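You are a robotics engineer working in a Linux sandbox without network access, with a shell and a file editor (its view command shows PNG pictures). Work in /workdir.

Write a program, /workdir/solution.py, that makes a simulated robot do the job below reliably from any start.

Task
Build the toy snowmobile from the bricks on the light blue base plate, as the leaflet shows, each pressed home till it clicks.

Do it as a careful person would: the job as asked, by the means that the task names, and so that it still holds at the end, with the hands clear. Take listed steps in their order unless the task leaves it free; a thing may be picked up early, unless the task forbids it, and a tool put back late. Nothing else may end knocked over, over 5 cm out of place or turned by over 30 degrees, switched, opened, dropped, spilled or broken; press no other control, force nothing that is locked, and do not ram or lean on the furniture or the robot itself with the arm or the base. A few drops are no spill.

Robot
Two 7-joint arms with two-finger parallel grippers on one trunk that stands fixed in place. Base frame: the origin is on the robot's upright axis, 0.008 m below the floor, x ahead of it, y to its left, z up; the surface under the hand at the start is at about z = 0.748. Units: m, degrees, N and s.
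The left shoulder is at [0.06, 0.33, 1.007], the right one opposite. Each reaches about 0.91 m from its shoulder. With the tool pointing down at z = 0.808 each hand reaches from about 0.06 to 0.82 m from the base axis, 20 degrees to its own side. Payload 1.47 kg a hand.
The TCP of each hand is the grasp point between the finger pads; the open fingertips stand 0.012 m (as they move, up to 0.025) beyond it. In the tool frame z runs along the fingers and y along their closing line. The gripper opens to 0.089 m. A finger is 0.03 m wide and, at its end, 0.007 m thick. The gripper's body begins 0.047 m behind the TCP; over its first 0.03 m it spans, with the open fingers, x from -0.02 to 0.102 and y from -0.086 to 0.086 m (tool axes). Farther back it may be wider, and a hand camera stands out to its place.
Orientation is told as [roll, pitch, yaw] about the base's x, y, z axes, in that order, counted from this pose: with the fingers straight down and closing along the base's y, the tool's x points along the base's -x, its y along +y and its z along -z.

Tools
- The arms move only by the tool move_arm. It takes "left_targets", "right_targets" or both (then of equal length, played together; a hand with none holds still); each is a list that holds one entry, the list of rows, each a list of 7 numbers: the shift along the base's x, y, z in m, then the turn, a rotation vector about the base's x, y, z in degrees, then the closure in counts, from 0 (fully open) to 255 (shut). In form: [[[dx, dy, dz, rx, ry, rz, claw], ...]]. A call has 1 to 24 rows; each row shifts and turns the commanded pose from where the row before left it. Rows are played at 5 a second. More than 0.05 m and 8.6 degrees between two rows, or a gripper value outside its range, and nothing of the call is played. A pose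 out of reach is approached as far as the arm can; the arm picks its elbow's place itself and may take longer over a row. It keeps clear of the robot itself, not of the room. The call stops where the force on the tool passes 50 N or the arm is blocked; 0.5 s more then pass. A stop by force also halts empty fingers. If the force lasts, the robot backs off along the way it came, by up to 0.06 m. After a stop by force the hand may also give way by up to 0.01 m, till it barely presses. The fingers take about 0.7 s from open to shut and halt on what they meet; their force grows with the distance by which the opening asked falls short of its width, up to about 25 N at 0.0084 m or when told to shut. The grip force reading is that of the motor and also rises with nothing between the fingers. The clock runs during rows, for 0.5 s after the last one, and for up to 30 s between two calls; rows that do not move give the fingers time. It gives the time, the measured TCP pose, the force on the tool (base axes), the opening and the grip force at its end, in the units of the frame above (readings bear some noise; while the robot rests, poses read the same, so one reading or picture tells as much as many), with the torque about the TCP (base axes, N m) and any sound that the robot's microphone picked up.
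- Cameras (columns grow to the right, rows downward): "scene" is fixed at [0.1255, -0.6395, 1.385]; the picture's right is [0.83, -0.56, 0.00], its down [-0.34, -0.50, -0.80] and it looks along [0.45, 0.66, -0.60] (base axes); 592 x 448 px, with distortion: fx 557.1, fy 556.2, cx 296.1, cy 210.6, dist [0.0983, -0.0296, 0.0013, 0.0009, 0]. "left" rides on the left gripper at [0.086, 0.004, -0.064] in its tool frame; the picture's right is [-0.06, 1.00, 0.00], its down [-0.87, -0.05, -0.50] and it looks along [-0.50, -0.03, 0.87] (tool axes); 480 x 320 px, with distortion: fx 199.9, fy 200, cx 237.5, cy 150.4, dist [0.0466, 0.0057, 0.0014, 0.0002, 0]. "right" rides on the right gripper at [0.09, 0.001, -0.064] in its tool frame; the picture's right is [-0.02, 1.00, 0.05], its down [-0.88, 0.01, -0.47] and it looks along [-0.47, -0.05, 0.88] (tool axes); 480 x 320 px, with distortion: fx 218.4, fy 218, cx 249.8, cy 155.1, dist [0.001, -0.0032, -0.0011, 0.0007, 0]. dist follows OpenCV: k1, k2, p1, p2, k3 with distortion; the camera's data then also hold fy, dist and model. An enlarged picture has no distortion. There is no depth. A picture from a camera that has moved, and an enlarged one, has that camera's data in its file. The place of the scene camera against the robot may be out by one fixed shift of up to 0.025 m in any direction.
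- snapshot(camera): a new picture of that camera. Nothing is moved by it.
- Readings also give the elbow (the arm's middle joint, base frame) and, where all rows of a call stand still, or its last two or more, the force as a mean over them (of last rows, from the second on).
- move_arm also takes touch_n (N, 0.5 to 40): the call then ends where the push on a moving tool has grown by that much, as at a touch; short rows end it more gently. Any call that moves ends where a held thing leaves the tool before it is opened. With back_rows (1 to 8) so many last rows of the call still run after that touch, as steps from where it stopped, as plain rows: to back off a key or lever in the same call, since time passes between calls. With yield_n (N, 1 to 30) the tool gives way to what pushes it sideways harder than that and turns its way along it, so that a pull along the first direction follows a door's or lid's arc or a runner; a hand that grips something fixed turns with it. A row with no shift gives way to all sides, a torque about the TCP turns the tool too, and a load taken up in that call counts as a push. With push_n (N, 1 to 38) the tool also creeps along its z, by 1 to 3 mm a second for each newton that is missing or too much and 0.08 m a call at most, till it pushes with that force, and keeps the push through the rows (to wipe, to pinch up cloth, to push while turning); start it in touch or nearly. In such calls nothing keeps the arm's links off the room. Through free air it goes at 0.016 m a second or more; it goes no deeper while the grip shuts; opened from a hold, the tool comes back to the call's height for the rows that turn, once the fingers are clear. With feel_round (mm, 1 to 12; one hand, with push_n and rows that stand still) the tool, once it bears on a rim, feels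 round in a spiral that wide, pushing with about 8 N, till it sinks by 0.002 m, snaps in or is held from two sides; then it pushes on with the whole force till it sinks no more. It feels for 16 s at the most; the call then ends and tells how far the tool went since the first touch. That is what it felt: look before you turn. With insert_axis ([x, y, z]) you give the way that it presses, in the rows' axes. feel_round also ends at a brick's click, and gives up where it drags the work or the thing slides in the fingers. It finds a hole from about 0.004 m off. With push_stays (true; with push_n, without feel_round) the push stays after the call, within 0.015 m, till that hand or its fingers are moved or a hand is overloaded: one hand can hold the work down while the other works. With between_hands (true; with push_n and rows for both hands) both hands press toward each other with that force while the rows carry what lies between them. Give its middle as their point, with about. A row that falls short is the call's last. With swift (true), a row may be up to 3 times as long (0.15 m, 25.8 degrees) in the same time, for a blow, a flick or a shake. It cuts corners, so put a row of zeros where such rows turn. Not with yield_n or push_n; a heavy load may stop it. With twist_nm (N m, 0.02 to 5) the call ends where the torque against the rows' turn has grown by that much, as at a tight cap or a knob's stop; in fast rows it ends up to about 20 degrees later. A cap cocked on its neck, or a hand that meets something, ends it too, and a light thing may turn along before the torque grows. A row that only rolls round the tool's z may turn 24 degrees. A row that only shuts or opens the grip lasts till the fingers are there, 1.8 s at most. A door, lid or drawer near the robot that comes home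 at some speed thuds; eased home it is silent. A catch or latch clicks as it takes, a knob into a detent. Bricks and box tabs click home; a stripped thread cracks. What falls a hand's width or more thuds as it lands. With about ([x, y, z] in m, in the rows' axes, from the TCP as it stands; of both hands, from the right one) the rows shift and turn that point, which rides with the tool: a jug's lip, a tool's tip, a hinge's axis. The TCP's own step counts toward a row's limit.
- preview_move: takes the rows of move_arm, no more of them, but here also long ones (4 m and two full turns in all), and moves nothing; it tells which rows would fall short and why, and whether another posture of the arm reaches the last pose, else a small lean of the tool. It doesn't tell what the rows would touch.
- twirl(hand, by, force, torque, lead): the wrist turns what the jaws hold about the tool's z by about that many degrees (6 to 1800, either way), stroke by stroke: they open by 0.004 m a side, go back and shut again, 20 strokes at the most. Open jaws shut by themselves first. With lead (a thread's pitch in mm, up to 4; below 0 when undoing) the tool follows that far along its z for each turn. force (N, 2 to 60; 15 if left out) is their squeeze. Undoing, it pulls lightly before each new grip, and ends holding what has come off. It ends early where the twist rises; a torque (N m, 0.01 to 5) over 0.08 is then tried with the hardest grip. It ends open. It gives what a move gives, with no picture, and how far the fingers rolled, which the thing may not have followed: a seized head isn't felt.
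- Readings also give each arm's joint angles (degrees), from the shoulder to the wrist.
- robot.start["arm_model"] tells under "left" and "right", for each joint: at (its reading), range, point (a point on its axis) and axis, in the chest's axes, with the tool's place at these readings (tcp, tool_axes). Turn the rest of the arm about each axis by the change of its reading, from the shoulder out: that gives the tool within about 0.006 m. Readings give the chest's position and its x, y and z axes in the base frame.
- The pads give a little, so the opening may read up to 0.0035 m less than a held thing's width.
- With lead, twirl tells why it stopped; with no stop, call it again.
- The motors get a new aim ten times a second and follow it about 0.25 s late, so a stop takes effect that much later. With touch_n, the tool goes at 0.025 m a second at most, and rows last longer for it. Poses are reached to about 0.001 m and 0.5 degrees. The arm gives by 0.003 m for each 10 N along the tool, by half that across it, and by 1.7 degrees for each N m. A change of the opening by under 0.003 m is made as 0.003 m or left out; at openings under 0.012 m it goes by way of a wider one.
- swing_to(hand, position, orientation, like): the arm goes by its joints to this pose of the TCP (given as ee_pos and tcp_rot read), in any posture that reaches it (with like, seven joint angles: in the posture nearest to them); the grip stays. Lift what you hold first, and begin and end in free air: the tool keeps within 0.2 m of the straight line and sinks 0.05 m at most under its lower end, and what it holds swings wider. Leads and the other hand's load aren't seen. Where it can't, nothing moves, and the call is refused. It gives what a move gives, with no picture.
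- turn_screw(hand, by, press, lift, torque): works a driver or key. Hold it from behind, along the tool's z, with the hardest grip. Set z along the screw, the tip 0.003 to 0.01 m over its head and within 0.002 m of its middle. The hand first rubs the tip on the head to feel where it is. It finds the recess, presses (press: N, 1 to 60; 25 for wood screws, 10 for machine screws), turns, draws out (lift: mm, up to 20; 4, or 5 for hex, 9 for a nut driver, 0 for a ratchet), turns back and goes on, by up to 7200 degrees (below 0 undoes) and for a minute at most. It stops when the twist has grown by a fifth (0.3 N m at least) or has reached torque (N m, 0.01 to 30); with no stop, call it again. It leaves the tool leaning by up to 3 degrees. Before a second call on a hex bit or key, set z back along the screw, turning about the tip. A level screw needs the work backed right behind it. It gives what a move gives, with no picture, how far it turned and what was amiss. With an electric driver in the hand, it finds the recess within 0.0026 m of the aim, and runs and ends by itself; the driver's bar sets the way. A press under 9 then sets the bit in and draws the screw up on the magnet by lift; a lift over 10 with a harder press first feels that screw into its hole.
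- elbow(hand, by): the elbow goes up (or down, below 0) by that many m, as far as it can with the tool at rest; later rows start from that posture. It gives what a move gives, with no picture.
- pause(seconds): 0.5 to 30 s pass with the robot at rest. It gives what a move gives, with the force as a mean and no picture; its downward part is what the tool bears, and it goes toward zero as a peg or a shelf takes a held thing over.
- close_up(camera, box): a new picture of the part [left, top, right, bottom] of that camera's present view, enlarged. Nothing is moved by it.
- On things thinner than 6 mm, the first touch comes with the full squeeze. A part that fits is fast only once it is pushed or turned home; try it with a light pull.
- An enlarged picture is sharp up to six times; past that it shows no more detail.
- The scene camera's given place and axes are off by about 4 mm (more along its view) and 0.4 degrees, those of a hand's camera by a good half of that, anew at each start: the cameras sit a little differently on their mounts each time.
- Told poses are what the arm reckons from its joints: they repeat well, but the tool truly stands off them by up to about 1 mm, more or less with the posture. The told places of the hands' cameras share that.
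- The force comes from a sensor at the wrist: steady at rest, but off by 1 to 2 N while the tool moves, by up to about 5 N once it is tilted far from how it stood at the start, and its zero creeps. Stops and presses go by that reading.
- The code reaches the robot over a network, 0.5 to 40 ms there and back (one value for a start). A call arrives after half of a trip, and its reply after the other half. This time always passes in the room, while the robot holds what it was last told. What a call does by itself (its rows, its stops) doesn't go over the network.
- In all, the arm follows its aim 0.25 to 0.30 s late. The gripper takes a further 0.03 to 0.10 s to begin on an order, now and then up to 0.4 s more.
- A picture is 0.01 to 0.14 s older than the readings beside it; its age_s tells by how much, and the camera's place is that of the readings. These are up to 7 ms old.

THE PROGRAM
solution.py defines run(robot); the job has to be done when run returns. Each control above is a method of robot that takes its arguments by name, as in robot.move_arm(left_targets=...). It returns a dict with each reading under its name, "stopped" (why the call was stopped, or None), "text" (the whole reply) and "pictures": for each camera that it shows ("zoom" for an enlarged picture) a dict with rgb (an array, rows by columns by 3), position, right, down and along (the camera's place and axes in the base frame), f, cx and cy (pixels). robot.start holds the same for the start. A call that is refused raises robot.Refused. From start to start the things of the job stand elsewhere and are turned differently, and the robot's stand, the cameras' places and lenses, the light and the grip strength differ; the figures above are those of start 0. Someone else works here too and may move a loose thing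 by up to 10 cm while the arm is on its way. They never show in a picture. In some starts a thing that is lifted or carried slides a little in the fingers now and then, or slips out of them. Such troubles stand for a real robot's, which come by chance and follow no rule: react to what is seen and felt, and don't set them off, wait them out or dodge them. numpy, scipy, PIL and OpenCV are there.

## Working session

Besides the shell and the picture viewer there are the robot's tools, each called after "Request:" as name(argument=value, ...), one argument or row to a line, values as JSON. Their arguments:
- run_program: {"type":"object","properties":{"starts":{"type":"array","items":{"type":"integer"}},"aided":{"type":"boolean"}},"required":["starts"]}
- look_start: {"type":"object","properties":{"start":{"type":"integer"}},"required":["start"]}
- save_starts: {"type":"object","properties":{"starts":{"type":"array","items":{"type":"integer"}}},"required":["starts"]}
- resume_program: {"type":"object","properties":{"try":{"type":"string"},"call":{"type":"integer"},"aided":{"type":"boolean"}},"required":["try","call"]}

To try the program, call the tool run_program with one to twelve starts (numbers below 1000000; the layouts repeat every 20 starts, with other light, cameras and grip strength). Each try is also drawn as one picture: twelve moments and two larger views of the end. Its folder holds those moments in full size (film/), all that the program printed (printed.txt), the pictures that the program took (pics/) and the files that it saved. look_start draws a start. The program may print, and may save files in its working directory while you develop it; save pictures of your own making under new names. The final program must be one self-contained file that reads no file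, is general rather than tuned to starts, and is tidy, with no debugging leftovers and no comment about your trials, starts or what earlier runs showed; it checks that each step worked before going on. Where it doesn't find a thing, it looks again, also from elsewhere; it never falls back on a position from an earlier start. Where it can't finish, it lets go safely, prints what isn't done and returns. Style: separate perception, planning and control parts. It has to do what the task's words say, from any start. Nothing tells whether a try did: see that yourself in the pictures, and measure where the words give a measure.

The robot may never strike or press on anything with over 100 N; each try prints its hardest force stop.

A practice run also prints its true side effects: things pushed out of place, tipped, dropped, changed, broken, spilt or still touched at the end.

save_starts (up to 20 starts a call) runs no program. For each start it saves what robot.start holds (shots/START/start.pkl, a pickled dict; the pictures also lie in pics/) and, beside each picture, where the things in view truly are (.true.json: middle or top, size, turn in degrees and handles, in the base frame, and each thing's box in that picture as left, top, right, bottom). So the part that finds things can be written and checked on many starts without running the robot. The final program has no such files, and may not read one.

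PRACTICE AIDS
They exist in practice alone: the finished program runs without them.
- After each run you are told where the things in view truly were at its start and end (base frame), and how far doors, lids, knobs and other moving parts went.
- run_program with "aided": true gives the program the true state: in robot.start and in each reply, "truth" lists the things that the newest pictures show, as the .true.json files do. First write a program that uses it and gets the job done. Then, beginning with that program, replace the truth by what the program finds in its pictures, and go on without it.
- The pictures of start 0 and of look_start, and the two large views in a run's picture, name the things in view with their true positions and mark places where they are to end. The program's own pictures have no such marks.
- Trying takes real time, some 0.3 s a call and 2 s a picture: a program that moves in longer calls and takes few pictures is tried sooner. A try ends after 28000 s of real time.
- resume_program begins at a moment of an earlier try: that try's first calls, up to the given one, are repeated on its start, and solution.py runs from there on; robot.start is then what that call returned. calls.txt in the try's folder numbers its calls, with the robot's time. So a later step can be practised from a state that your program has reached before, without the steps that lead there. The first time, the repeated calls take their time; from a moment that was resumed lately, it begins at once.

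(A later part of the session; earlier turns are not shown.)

View /workdir/pics/a.png

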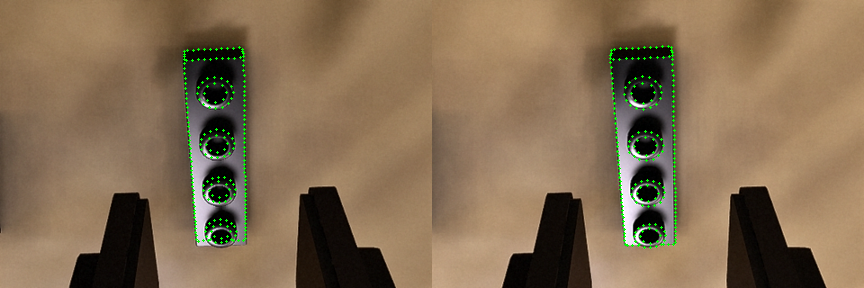

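```bash
cd /workdir && wc -l src/*.py && cat dev/mk.sh && cat src/a_geometry.py src/b_fit.py
```

```text
   326 src/a_geometry.py
   334 src/b_fit.py
   273 src/c_scene.py
   466 src/g_plan.py
   193 src/m_control.py
   295 src/n_look.py
   320 src/p_work.py
  2207 total
#!/bin/bash
# builds a development solution.py: sources + named dev files + stdin
cd /workdir; cat src/[a-y]_*.py "$@" - > solution.py; python3 -m py_compile solution.py
"""Builds the leaflet's toy snowmobile on the light blue base plate.

Parts of this file: geometry and the model, perception, planning, control, and the job that ties them together.
Lengths are in metres, angles in degrees, poses are 4 x 4 matrices in the robot's base frame.
"""
from collections import Counter
from dataclasses import dataclass, field, replace
from functools import cached_property, lru_cache
from itertools import islice, product

import cv2
import numpy as np
from scipy.optimize import least_squares, linear_sum_assignment
from scipy.spatial.transform import Rotation

# ---------------------------------------------------------------------------------------------------------------
# Geometry
# ---------------------------------------------------------------------------------------------------------------

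MM = 0.001
UP = np.array([0.0, 0.0, 1.0])


def pose_at(x=0.0, y=0.0, z=0.0, yaw=0.0):
    c, s = np.cos(np.radians(yaw)), np.sin(np.radians(yaw))
    return np.array([[c, -s, 0, x], [s, c, 0, y], [0, 0, 1, z], [0, 0, 0, 1.0]])


def pose_from(rotation, position):
    pose = np.eye(4)
    pose[:3, :3], pose[:3, 3] = rotation, position
    return pose


def pose_from_twist(twist):
    """The pose for a shift and a rotation vector in radians."""
    return pose_from(cv2.Rodrigues(np.asarray(twist[3:], float))[0], twist[:3])


def twist_of(pose):
    return np.r_[pose[:3, 3], Rotation.from_matrix(pose[:3, :3]).as_rotvec()]


def inverse(pose):
    return pose_from(pose[:3, :3].T, -pose[:3, :3].T @ pose[:3, 3])


def carry(pose, points):
    return np.asarray(points, float) @ pose[:3, :3].T + pose[:3, 3]


def shifted(pose, shift):
    return pose_from(pose[:3, :3], pose[:3, 3] + shift)


def nudged(pose, twist):
    """The pose shifted, and turned about its own origin, by a twist along the axes of the base frame."""
    return pose_from(pose_from_twist(twist)[:3, :3] @ pose[:3, :3], pose[:3, 3] + twist[:3])


def nudge_to(goal, pose):
    """The twist by which a pose has to be nudged to become the goal."""
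    return np.r_[goal[:3, 3] - pose[:3, 3], twist_of(goal @ inverse(pose))[3:]]


def leaning(angle):
    """A turn about y; a hand that leans by more than zero lifts its camera."""
    return pose_from_twist([0, 0, 0, 0, np.radians(angle), 0])


def turned_up(direction):
    """The least turn that makes a direction point up."""
    return pose_from(Rotation.align_vectors([UP], [direction])[0].as_matrix(), np.zeros(3))


def apart(first, second):
    """The distance and the angle between two poses."""
    return (float(np.linalg.norm(first[:3, 3] - second[:3, 3])),
            float(np.degrees(np.linalg.norm(twist_of(first @ inverse(second))[3:]))))


def yaw_of(pose):
    return float(np.degrees(np.arctan2(pose[1, 0] - pose[0, 1], pose[0, 0] + pose[1, 1])))


def levelled(pose):
    return pose_at(*pose[:3, 3], yaw_of(pose))


def tilt_of(pose):
    return float(np.degrees(np.arccos(np.clip(pose[2, 2], -1, 1))))


def wrap(angle, period=360.0):
    return (angle + period / 2) % period - period / 2


def unit(vectors):
    return vectors / np.maximum(np.linalg.norm(vectors, axis=-1, keepdims=True), 1e-12)


@dataclass
class Solid:
    """A convex body: all points p with normals @ p <= offsets."""
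    normals: np.ndarray
    offsets: np.ndarray
    corners: np.ndarray

    @staticmethod
    def prism(profile, width):
        """The body with this side, given as x and z anticlockwise, and this width along y."""
        along = unit(np.roll(profile, -1, axis=0) - np.asarray(profile, float))
        normals = np.vstack([np.c_[along[:, 1], np.zeros(len(along)), -along[:, 0]], [0, 1, 0], [0, -1, 0]])
        corners = np.array([[x, side * width / 2, z] for side in (1, -1) for x, z in profile])
        return Solid(normals, (corners @ normals.T).max(axis=0), corners)

    @staticmethod
    def box(low, high):
        side = [(low[0], low[2]), (high[0], low[2]), (high[0], high[2]), (low[0], high[2])]
        return Solid.prism(side, high[1] - low[1]).placed(pose_at(y=(low[1] + high[1]) / 2))

    def placed(self, pose):
        normals = self.normals @ pose[:3, :3].T
        return Solid(normals, self.offsets + normals @ pose[:3, 3], carry(pose, self.corners))

    def grown(self, margin):
        return Solid(self.normals, self.offsets + margin, self.corners)

    def skin(self, spacing):
        """Points all over the box that bounds the body."""
        low, high = self.corners.min(axis=0), self.corners.max(axis=0)
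        lines = [np.linspace(a, b, int(np.ceil((b - a) / spacing)) + 1) for a, b in zip(low, high)]
        points = np.stack(np.meshgrid(*lines), axis=-1).reshape(-1, 3)
        return points[(np.isclose(points, low) | np.isclose(points, high)).any(axis=1)]

    def gap(self, points):
        """How far each point is outside at least; below zero it is inside."""
        return (points @ self.normals.T - self.offsets).max(axis=-1)

    def hides(self, points, eye, grown=0.0):
        """Tells for each point whether the line of sight from the eye to it passes through the body."""
        room = self.offsets + grown - points @ self.normals.T
        rate = (eye - points) @ self.normals.T
        rate = np.where(np.abs(rate) < 1e-12, 1e-12, rate)
        cut = room / rate
        return np.where(rate < 0, cut, 0).max(axis=1).clip(0) < np.where(rate > 0, cut, 1).min(axis=1).clip(None, 1)


# ---------------------------------------------------------------------------------------------------------------
# The bricks and the leaflet's model
# ---------------------------------------------------------------------------------------------------------------

PITCH = 16 * MM
LAYER = 6.4 * MM
PLAY = 0.2 * MM
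STUD_HEIGHT = 4.2 * MM
STUD_RADIUS = 4.65 * MM
STUD_BORE = 2.9 * MM
SLOPE_LIP = 6.6 * MM
WALL = 3 * MM
TUBE_RADII = (6.5 * MM, 4.7 * MM)
PIN_RADIUS = 3 * MM


@dataclass(frozen=True)
class Kind:
    """A kind of brick. Its frame is in the middle of its underside; a slope falls toward its +x."""
    name: str
    colour: str
    length: int
    width: int
    layers: int
    sloped: bool = False

    @cached_property
    def size(self):
        return np.array([self.length * PITCH - 2 * PLAY, self.width * PITCH - 2 * PLAY, self.layers * LAYER])

    @property
    def period(self):
        """The smallest turn that leaves it looking the same."""
        return 360 if self.sloped else 90 if self.length == self.width else 180

    @cached_property
    def profile(self):
        """The corners of its side, as x and z, anticlockwise."""
        x, z = self.size[0] / 2, self.size[2]
        front = [(x, SLOPE_LIP), (PITCH - PLAY - x, z)] if self.sloped else [(x, z)]
        return np.array([(-x, 0), (x, 0), *front, (-x, z)])

    @cached_property
    def studs(self):
        """The middles of the studs' tops."""
        return np.array([[(i + 0.5 - self.length / 2) * PITCH, (j + 0.5 - self.width / 2) * PITCH,
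                          self.size[2] + STUD_HEIGHT]
                         for i in range(1 if self.sloped else self.length) for j in range(self.width)])

    @cached_property
    def solid(self):
        return Solid.prism(self.profile, self.size[1])

    @cached_property
    def hull(self):
        """Its body together with the room that its studs take."""
        (back, _, top), (front, _, _) = self.studs[0], self.studs[-1]
        return Solid.prism([*self.profile[:3], (front + STUD_RADIUS, top), (back - STUD_RADIUS, top), self.profile[-1]],
                           self.size[1])

    @cached_property
    def mouth(self):
        """The corners of the opening in its underside."""
        return np.array([(1, 1, 0), (-1, 1, 0), (-1, -1, 0), (1, -1, 0)]) * (self.size / 2 - WALL)

    @cached_property
    def skin(self):
        points = self.hull.skin(8 * MM)
        return np.vstack([self.hull.corners, points[self.hull.gap(points) < 3 * MM]])

    @cached_property
    def middle(self):
        """About where its weight acts."""
        return np.array([-0.1 * self.size[0] * self.sloped, 0, self.size[2] / 2 + 1.7 * MM])

    def astray(self, off):
        """How far its worst hole is beside its stud when it has this pose in the frame of its seat."""
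        holes = np.array([(x, y, 0) for x in (1, -1) for y in (1, -1)]) * (self.size - PITCH) / 2
        return np.linalg.norm((carry(off, holes) - holes)[:, :2], axis=1).max()

    def resting(self, turn):
        """The pose in which it is turned like this and just touches the level zero, its middle over the origin."""
        x, y, _ = turn @ self.middle
        return pose_from(turn, [-x, -y, -(self.hull.corners @ turn[2]).min()])

    @cached_property
    def rests(self):
        """The different ways in which it can lie on a table, upright first."""
        downs = [-UP, self.hull.normals[2] if self.sloped else UP] + [[0, 1, 0]] * (self.layers >= self.width)
        downs += [[-1, 0, 0]] * (self.period > 90 and self.layers > 1) + [[0, -1, 0]] * self.sloped
        return [self.resting(turned_up(-np.array(down))[:3, :3]) for down in downs]


BASE = Kind("light blue base plate", "blue", 10, 6, 1)
SKI = Kind("black 1x4 plate", "black", 4, 1, 1)
GREY_PLATE = Kind("grey 2x4 plate", "grey", 4, 2, 1)
GREY_BRICK = Kind("grey 2x4 brick", "grey", 4, 2, 3)
TRACK = Kind("black 2x4 brick", "black", 4, 2, 3)
SHORT_DECK = Kind("red 2x2 plate", "red", 2, 2, 1)
LONG_DECK = Kind("red 2x6 plate", "red", 6, 2, 1)
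HOOD = Kind("red 2x3 slope", "red", 3, 2, 3, sloped=True)
ENGINE = Kind("red 2x2 brick", "red", 2, 2, 3)
SEAT = Kind("black 2x3 brick", "black", 3, 2, 3)
RIDER = Kind("green 2x2 brick", "green", 2, 2, 3)
SCREEN = Kind("white 2x2 slope", "white", 2, 2, 3, sloped=True)
HELMET = Kind("yellow 2x2 brick", "yellow", 2, 2, 3)


@dataclass(frozen=True)
class Place:
    """Where the leaflet puts a brick: its middle in studs from the base plate's corner, and its layer above it."""
    step: int
    kind: Kind
    column: float
    row: float
    layer: int
    turn: float = 0.0

    @cached_property
    def pose(self):
        return pose_at((self.column - BASE.length / 2) * PITCH, (self.row - BASE.width / 2) * PITCH,
                       (self.layer + 1) * LAYER, self.turn)


LEAFLET = (
    Place(2, SKI, 8, 1.5, 0), Place(2, SKI, 8, 4.5, 0),
    Place(3, GREY_PLATE, 3, 3, 0),
    Place(4, GREY_BRICK, 7, 3, 1, turn=90), Place(4, TRACK, 3, 3, 1),
    Place(5, SHORT_DECK, 2, 3, 4), Place(5, LONG_DECK, 6, 3, 4),
    Place(6, HOOD, 7.5, 3, 5), Place(6, ENGINE, 5, 3, 5), Place(6, SEAT, 2.5, 3, 5),
    Place(7, RIDER, 3, 3, 8), Place(7, SCREEN, 6, 3, 8),
    Place(8, HELMET, 3, 3, 11),
)
KINDS = tuple(dict.fromkeys(place.kind for place in LEAFLET))


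# ---------------------------------------------------------------------------------------------------------------
# The hand. Its frame is at the TCP, with z up and the camera toward -x when it points down; it closes along y.
# ---------------------------------------------------------------------------------------------------------------

WIDEST = 88.7 * MM
FINGER_WIDTH = 30 * MM


def tip_depth(opening):
    """How far the fingertips stand beyond the TCP; they swing on links as they close."""
    openings, depths = [0, 16, 26, 37, 47, 61, 75, 89], [24.1, 24.9, 24.8, 24.2, 23.0, 20.5, 16.9, 12.0]
    return np.interp(opening / MM, openings, depths) * MM


def hand_on(frame, lean, opening):
    """The hand that leans like this and has the lowest point of its fingertips on a frame's level, about at its origin."""
    corner = np.sign(lean) * FINGER_WIDTH / 2
    return (frame @ pose_at(np.clip(1 - abs(lean) / 45, -0.3, 0.4) * corner) @ leaning(lean)
            @ pose_at(-corner, 0, tip_depth(opening)))


def drawn_off(hand, distance):
    """The hand raised as steeply as it can be without moving along its closing line."""
    return shifted(hand, distance * unit(UP - hand[2, 1] * hand[:3, 1]))


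def finger_solids(opening):
    tip, solids = -tip_depth(opening), []
    for half, thick, low, high in MM * np.array([(15, 7, 0, 12), (15, 13, 12, 38), (13, 25, 36, 55), (8, 45, 50, 70)]):
        finger = Solid.box([-half, opening / 2, tip + low], [half, opening / 2 + thick, tip + high])
        solids += [finger, finger.placed(pose_at(yaw=180))]
    return solids


@lru_cache(maxsize=None)
def hand_points(opening, eye):
    """Points on the fingers, the palm, the wrist and the housing of the camera at eye."""
    boxes = MM * np.array([[(-27, -58, 45), (27, 58, 100)], [(-45, -53, 100), (37, 53, 155)],
                           [(30, -20, 82), (57, 20, 120)], [(-40, -40, 155), (40, 40, 300)]])
    camera = Solid.box(np.add(eye, MM * np.array([-22, -15, -7])), np.add(eye, MM * np.array([13, 15, 32])))
    return np.vstack([solid.skin(8 * MM) for solid in finger_solids(opening)] + [camera.skin(12 * MM)]
                     + [Solid.box(*box).skin(25 * MM) for box in boxes])

# ---------------------------------------------------------------------------------------------------------------
# Perception: pictures, and fitting known shapes to their edges
# ---------------------------------------------------------------------------------------------------------------

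@dataclass
class View:
    """An undistorted picture, its camera's pose (x right, y down, z along), what blocks it, and the pixels to search."""
    rgb: np.ndarray
    camera: np.ndarray
    focal: float
    centre: np.ndarray
    blockers: list = field(default_factory=list)
    known: object = True

    @property
    def eye(self):
        return self.camera[:3, 3]

    @cached_property
    def tones(self):
        """The picture with its dark tones spread out, so that edges on black bricks count too."""
        return cv2.GaussianBlur(np.log(self.rgb.astype(np.float32) + 40), (0, 0), 0.7)

    @cached_property
    def light(self):
        """The picture in amounts of light; only there a blurred edge is steepest at its true place."""
        return cv2.GaussianBlur((self.rgb.astype(np.float32) / 255) ** 2.2, (0, 0), 0.7)

    def within(self, frame):
        """The same view with all places told in another frame."""
        back = inverse(frame)
        return replace(self, camera=back @ self.camera, blockers=[solid.placed(back) for solid in self.blockers])

    def project(self, points):
        local = (points - self.eye) @ self.camera[:3, :3]
        return self.focal * local[..., :2] / np.maximum(local[..., 2:], 1e-3) + self.centre

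    def rays(self, pixels):
        flat = (np.asarray(pixels, float) - self.centre) / self.focal
        return np.concatenate([flat, np.ones_like(flat[..., :1])], axis=-1) @ self.camera[:3, :3].T

    def on_level(self, pixels, z):
        rays = self.rays(pixels)
        return self.eye + rays * (z - self.eye[2]) / np.minimum(rays[..., 2:], -1e-3)

    def frames(self, pixels, border=0.0):
        rows, columns = self.rgb.shape[:2]
        return ((pixels >= border) & (pixels <= np.array([columns, rows]) - 1 - border)).all(axis=-1)

    def shows(self, points, border=2.0):
        seen = self.frames(self.project(points), border)
        for solid in self.blockers:
            seen[seen] = ~solid.hides(points[seen], self.eye)
        return seen

    def pixels_per_metre(self, point):
        return self.focal / max((point - self.eye) @ self.camera[:3, 2], 0.02)

    def from_above(self, middle, half, grain):
        """A square round a point as a camera at the same place, looking straight down, would show it."""
        count = 2 * int(half / grain) + 1
        offset = (middle - self.eye)[:2] / grain * (1, -1)
        plan = View(self.rgb, pose_from(np.diag([1.0, -1, -1]), self.eye), (self.eye[2] - middle[2]) / grain,
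                    count // 2 - offset, self.blockers)
        pixels = self.project(plan.on_level(np.dstack(np.meshgrid(np.arange(count), np.arange(count))), middle[2]))
        blur = max(0.3, 0.4 * grain * self.pixels_per_metre(middle))
        plan.rgb = sample(cv2.GaussianBlur(self.rgb, (0, 0), blur), pixels)
        plan.known = self.frames(pixels, 2) & (sample(np.ones(self.rgb.shape[:2], np.float32) * self.known, pixels) > 0.5)
        return plan

    @cached_property
    def grain_field(self):
        """For each pixel the clearness of its edge times the cosine and sine of twice the edge's direction."""
        dx, dy = (cv2.Sobel(self.tones, cv2.CV_32F, i, 1 - i) / 8 for i in (1, 0))
        xx, yy, xy = (dx * dx).sum(axis=2), (dy * dy).sum(axis=2), (dx * dy).sum(axis=2)
        scale = self.known / (xx + yy + 0.05 ** 2)
        return cv2.GaussianBlur(np.dstack([(xx - yy) * scale, 2 * xy * scale]).astype(np.float32), (0, 0), 0.6)


def sample(image, pixels):
    """The image's values at an array of pixel positions of any shape."""
    flat = np.asarray(pixels, np.float32).reshape(-1, 2)
    padded = np.concatenate([flat, np.zeros((1024 - len(flat) % 1024, 2), np.float32)]).reshape(-1, 1024, 2)
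    values = cv2.remap(image, padded, None, cv2.INTER_LINEAR, borderMode=cv2.BORDER_REPLICATE)
    return values.reshape(-1, *image.shape[2:])[:len(flat)].reshape(*np.shape(pixels)[:-1], *image.shape[2:])


@dataclass
class Edges:
    """Points on a shape's edges, each with its direction, the normals of its two faces and its edge's number."""
    points: np.ndarray
    tangents: np.ndarray
    faces: np.ndarray
    number: np.ndarray
    on_stud: np.ndarray

    def __getitem__(self, chosen):
        return Edges(*(column[chosen] for column in vars(self).values()))

    def __len__(self):
        return len(self.points)

    def placed(self, pose):
        turn = pose[:3, :3].T
        return Edges(carry(pose, self.points), self.tangents @ turn, self.faces @ turn, self.number, self.on_stud)

    @staticmethod
    def of(points, tangents, faces, on_stud=False):
        count = len(points)
        return Edges(points, np.broadcast_to(tangents, (count, 3)), np.broadcast_to(faces, (count, 2, 3)),
                     np.zeros(count, int), np.full(count, on_stud))

    @staticmethod
    def line(start, end, faces, spacing):
        count = max(2, round(np.linalg.norm(end - start) / spacing))
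        return Edges.of(start + np.outer((np.arange(count) + 0.5) / count, end - start), unit(end - start), faces)

    @staticmethod
    def ring(middle, radius, spacing, face, free=False):
        """The rim of a round end that faces this way; that of a free-standing one also shows from the side."""
        count = 4 * max(2, round(np.pi * radius / spacing / 2))
        angles = np.arange(count) * 2 * np.pi / count
        outward = np.c_[np.cos(angles), np.sin(angles), np.zeros(count)]
        faces = np.stack(np.broadcast_arrays(face, outward), axis=1) if free else face
        return Edges.of(middle + radius * outward, np.cross(UP, outward), faces, on_stud=True)

    @staticmethod
    def join(groups):
        joined = Edges(*(np.concatenate(columns) for columns in zip(*(vars(group).values() for group in groups))))
        firsts = np.cumsum([0] + [group.number.max(initial=0) + 1 for group in groups[:-1]])
        joined.number = joined.number + np.repeat(firsts, [len(group) for group in groups])
        return joined


@lru_cache(maxsize=None)
def edges_of(kind, spacing):
    normals, corners, count = kind.solid.normals, kind.solid.corners, len(kind.profile)
    groups = []
    for i in range(count):
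        after = (i + 1) % count
        groups += [Edges.line(corners[i], corners[after], normals[[i, count]], spacing),
                   Edges.line(corners[count + i], corners[count + after], normals[[i, count + 1]], spacing),
                   Edges.line(corners[after], corners[count + after], normals[[i, after]], spacing)]
    groups += [Edges.ring(stud, radius, 1.3 * spacing, UP, radius == STUD_RADIUS)
               for stud in kind.studs for radius in (STUD_RADIUS, STUD_BORE)]
    if kind != BASE:
        groups += [Edges.line(kind.mouth[i - 1], kind.mouth[i], -UP, spacing) for i in range(4)]
        groups += [Edges.ring([(i - kind.length / 2) * PITCH, 0, 0], radius, 1.3 * spacing, -UP)
                   for i in range(1, kind.length) for radius in (TUBE_RADII if kind.width > 1 else [PIN_RADIUS])]
    return Edges.join(groups)


class Shape:
    """Upright bricks that are joined to one body, each as its kind and its pose in the body's frame."""

    def __init__(self, parts, spacing=1.5 * MM):
        self.parts, self.solids = parts, [kind.solid.placed(pose) for kind, pose in parts]
        studs = np.vstack([carry(pose, kind.studs) for kind, pose in parts])
        self.studs = studs[self.bare(studs)]
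        edges = Edges.join([edges_of(kind, spacing).placed(pose) for kind, pose in parts])
        self.edges = edges[self.bare(edges.points)]

    def bare(self, points):
        return np.all([solid.gap(points) > -0.1 * MM for solid in self.solids], axis=0)

    def hidden_by_studs(self, points, eye):
        sight = eye - points
        rise = np.where(np.abs(sight[:, 2:]) < 1e-6, 1e-6, sight[:, 2:])
        top = (self.studs[:, 2] - 0.1 * MM - points[:, 2:]) / rise
        foot = top - STUD_HEIGHT / rise
        first, last = np.minimum(top, foot).clip(0), np.maximum(top, foot)
        dx, dy = self.studs[:, 0] - points[:, :1], self.studs[:, 1] - points[:, 1:2]
        run = np.maximum((sight[:, :2] ** 2).sum(axis=1, keepdims=True), 1e-12)
        nearest = np.clip((dx * sight[:, :1] + dy * sight[:, 1:2]) / run, first, last)
        miss = np.hypot(dx - nearest * sight[:, :1], dy - nearest * sight[:, 1:2])
        return ((last > first) & (miss < STUD_RADIUS + 0.3 * MM)).any(axis=1)

    def facing(self, eye):
        """The edges that the shape itself does not hide from an eye given in its own frame."""
        edges = self.edges
        edges = edges[(np.einsum("nfk,nk->nf", edges.faces, unit(eye - edges.points)) > 0.08).any(axis=1)]
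        for solid in self.solids:
            edges = edges[~solid.hides(edges.points, eye, grown=-0.05 * MM)]
        return edges[~self.hidden_by_studs(edges.points, eye)]

    def seen(self, view, pose):
        edges = self.facing(carry(inverse(pose), view.eye))
        return edges[view.shows(carry(pose, edges.points))]


@lru_cache(maxsize=None)
def shape_of(kind, spacing=1.5 * MM):
    return Shape([(kind, np.eye(4))], spacing)


def trace(view, edges, pose):
    """Where edge points fall in a picture, and the direction across the edge there."""
    pixels = view.project(carry(pose, edges.points))
    along = unit(view.project(carry(pose, edges.points + 1e-4 * edges.tangents)) - pixels)
    return pixels, np.c_[-along[:, 1], along[:, 0]]


def slopes_across(image, pixels, across, steps):
    """How fast the image changes on short lines across edge points, at all of the steps but the outermost."""
    line = pixels[:, None] + steps[None, :, None] * across[:, None]
    along = np.c_[across[:, 1], -across[:, 0]][:, None]
    profile = sum(sample(image, line + side * along) for side in (-1.2, 0.0, 1.2)) / 3
    return (profile[:, 2:] - profile[:, :-2]) / (steps[2] - steps[0])


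def find_steps(view, pixels, across, reach):
    """Looks up to reach pixels across each edge point for a step in tone; gives its distance and its clearness."""
    steps = np.arange(-np.ceil(reach) - 2, np.ceil(reach) + 2.1, 0.5 if reach < 6 else 1.0)
    slope = np.linalg.norm(slopes_across(view.tones, pixels, across, steps), axis=2)
    before, here, after, steps_here = slope[:, :-2], slope[:, 1:-1], slope[:, 2:], steps[2:-2]
    peak = (here >= before) & (here > after)
    merit = peak * np.sqrt(here) * np.exp(-0.5 * (steps_here / reach) ** 2)
    best = (np.arange(len(pixels)), merit.argmax(axis=1))
    distance, strength = steps_here[best[1]], here[best] * peak[best]
    if reach < 4:
        steps = np.arange(-3.5, 3.6, 0.5)
        slope = slopes_across(view.light, pixels + distance[:, None] * across, across, steps)
        slope = np.einsum("nsk,nk->ns", slope, unit(slope[:, slope.shape[1] // 2]))
        crest = (slope - 0.5 * slope.max(axis=1, keepdims=True)).clip(0) + 1e-9
        distance = distance + crest @ steps[1:-1] / crest.sum(axis=1)
    return distance, strength ** 2 / (strength ** 2 + 0.04 ** 2)


def support_of(misses, clearness):
    return clearness * np.exp(-0.5 * (misses / 0.8) ** 2)


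@dataclass
class Fit:
    """A pose, the share of all edge points and of those off the studs that pictures bear out, and their number."""
    pose: np.ndarray
    support: float = 0.0
    outline: float = 0.0
    count: int = 0

    @staticmethod
    def of(pose, misses, clearness, on_stud):
        support = support_of(misses, clearness)
        return Fit(pose, *(part.sum() / max(len(part), 1) for part in (support, support[~on_stud])), len(support))

    @property
    def evidence(self):
        """How many more points are borne out than chance would have."""
        return (self.support - 0.35) * self.count


ON_TABLE = np.array([0.05, 0.05, 0.15 * MM, 1e-4, 1e-4, 1.0])
LEVEL = np.array([0.05, 0.05, 0.01, 1e-3, 1e-3, 1.0])
NEARLY_LEVEL = np.array([0.05, 0.05, 0.01, 0.01, 0.01, 1.0])
PINCHED = np.array([0.05, 0.05, 0.05, 0.01, 1.0, 0.01])
SNUG = np.array([0.3 * MM, 0.3 * MM, 0.3 * MM, 0.003, 0.003, 0.003])
LOOSE = np.array([0.01, 0.01, 0.01, 0.2, 0.2, 0.2])
FREE = np.array([0.05, 0.05, 0.05, 1.0, 1.0, 1.0])


def fit_shape(shape, views, guess, reach, leeway=ON_TABLE):
    """Moves a shape from a guess that is at most reach off till its edges lie on those in the pictures.

    leeway is the doubt in the guess: three shifts and three turns (radians), along the axes of the base frame.
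    """
    pose = guess
    seen = [(view, shape.seen(view, pose)) for view in views]
    seen = [(view, edges) for view, edges in seen if len(edges) >= 10]
    if not seen:
        return Fit(guess)
    scales = [view.pixels_per_metre(pose[:3, 3]) for view, _ in seen]
    rounds = 3 + max(0, int(np.ceil(np.log(reach * max(scales) / 1.5) / np.log(1.4))))
    for done in range(rounds):
        if done == rounds - 3 and reach > MM:
            seen = [(view, shape.seen(view, pose)) for view, _ in seen]
        rows, misses, weights, spans = [], [], [], []
        for (view, edges), scale in zip(seen, scales):
            span = max(1.5, reach * scale / 1.4 ** done)
            pixels, across = trace(view, edges, pose)
            distance, clearness = find_steps(view, pixels, across, span)
            points = carry(pose, edges.points)
            depth = (points - view.eye) @ view.camera[:3, 2]
            pull = np.c_[across * view.focal, -(across * (pixels - view.centre)).sum(axis=1)] / depth[:, None]
            pull = pull @ view.camera[:3, :3].T
            rows.append(np.c_[pull, np.cross(points - pose[:3, 3], pull)])
            misses.append(distance)
            weights.append(clearness)
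            spans.append(np.full(len(edges), span))
        rows, misses, weights, spans = map(np.concatenate, (rows, misses, weights, spans))
        strayed = nudge_to(pose, guess)
        step = np.zeros(6)
        for softness in (0.8, 0.5, 0.35, 0.3):
            trust = weights / (1 + ((misses - rows @ step) / (softness * spans)) ** 2) ** 2 / spans ** 2
            step = np.linalg.solve(rows.T @ (rows * trust[:, None]) + np.diag(leeway ** -2.0),
                                   rows.T @ (trust * misses) - strayed / leeway ** 2)
        pose = nudged(pose, step)
    return Fit.of(pose, misses - rows @ step, weights, np.concatenate([edges.on_stud for _, edges in seen]))


def weigh_shape(shape, view, pose):
    """How well a picture bears out a shape in just this pose."""
    edges = shape.seen(view, pose)
    if len(edges) < 10:
        return Fit(pose)
    return Fit.of(pose, *find_steps(view, *trace(view, edges, pose), 1.5), edges.on_stud)


def weigh_edges(shape, view, pose):
    """The edge points of a shape, about in this pose, that ought to show, and for each how well its edge does show."""
    pose = fit_shape(shape, [view], pose, MM, SNUG).pose
    edges = shape.seen(view, pose)
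    support = support_of(*find_steps(view, *trace(view, edges, pose), 1.5)) if len(edges) else np.zeros(0)
    return edges.placed(pose), np.bincount(edges.number, support)[edges.number] / np.bincount(edges.number)[edges.number]


def search_shapes(view, guesses, reach, grain=0.8 * MM):
    """Slides each guess, a shape with a pose, up to reach sideways; gives for each where its edges match best."""
    points = np.vstack([carry(pose, shape.edges.points[::5]) for shape, pose in guesses])
    middle = np.r_[(points.min(axis=0) + points.max(axis=0))[:2] / 2, np.median(points[:, 2])]
    radius = np.abs(view.on_level(view.project(points), middle[2]) - middle).max()
    plan = view.from_above(middle, min(radius, 0.11) + reach + 3 * MM, grain)
    slack, found = int(reach / grain), []
    side = len(plan.rgb) - 2 * slack
    for shape, pose in guesses:
        pixels, across = trace(plan, shape.seen(plan, pose), pose)
        cells = np.round(pixels).astype(int) - slack
        inside = ((cells >= 0) & (cells < side)).all(axis=1)
        (columns, rows), (dx, dy) = cells[inside].T, across[inside].T
        template = np.zeros((side, side, 2), np.float32)
        np.add.at(template, (rows, columns), np.c_[dx * dx - dy * dy, 2 * dx * dy] / max(len(rows), 30))
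        _, score, _, (column, row) = cv2.minMaxLoc(cv2.matchTemplate(plan.grain_field, template, cv2.TM_CCORR))
        found.append(Fit(shifted(pose, np.array([column - slack, slack - row, 0]) * grain), score, count=len(rows)))
    return found
```

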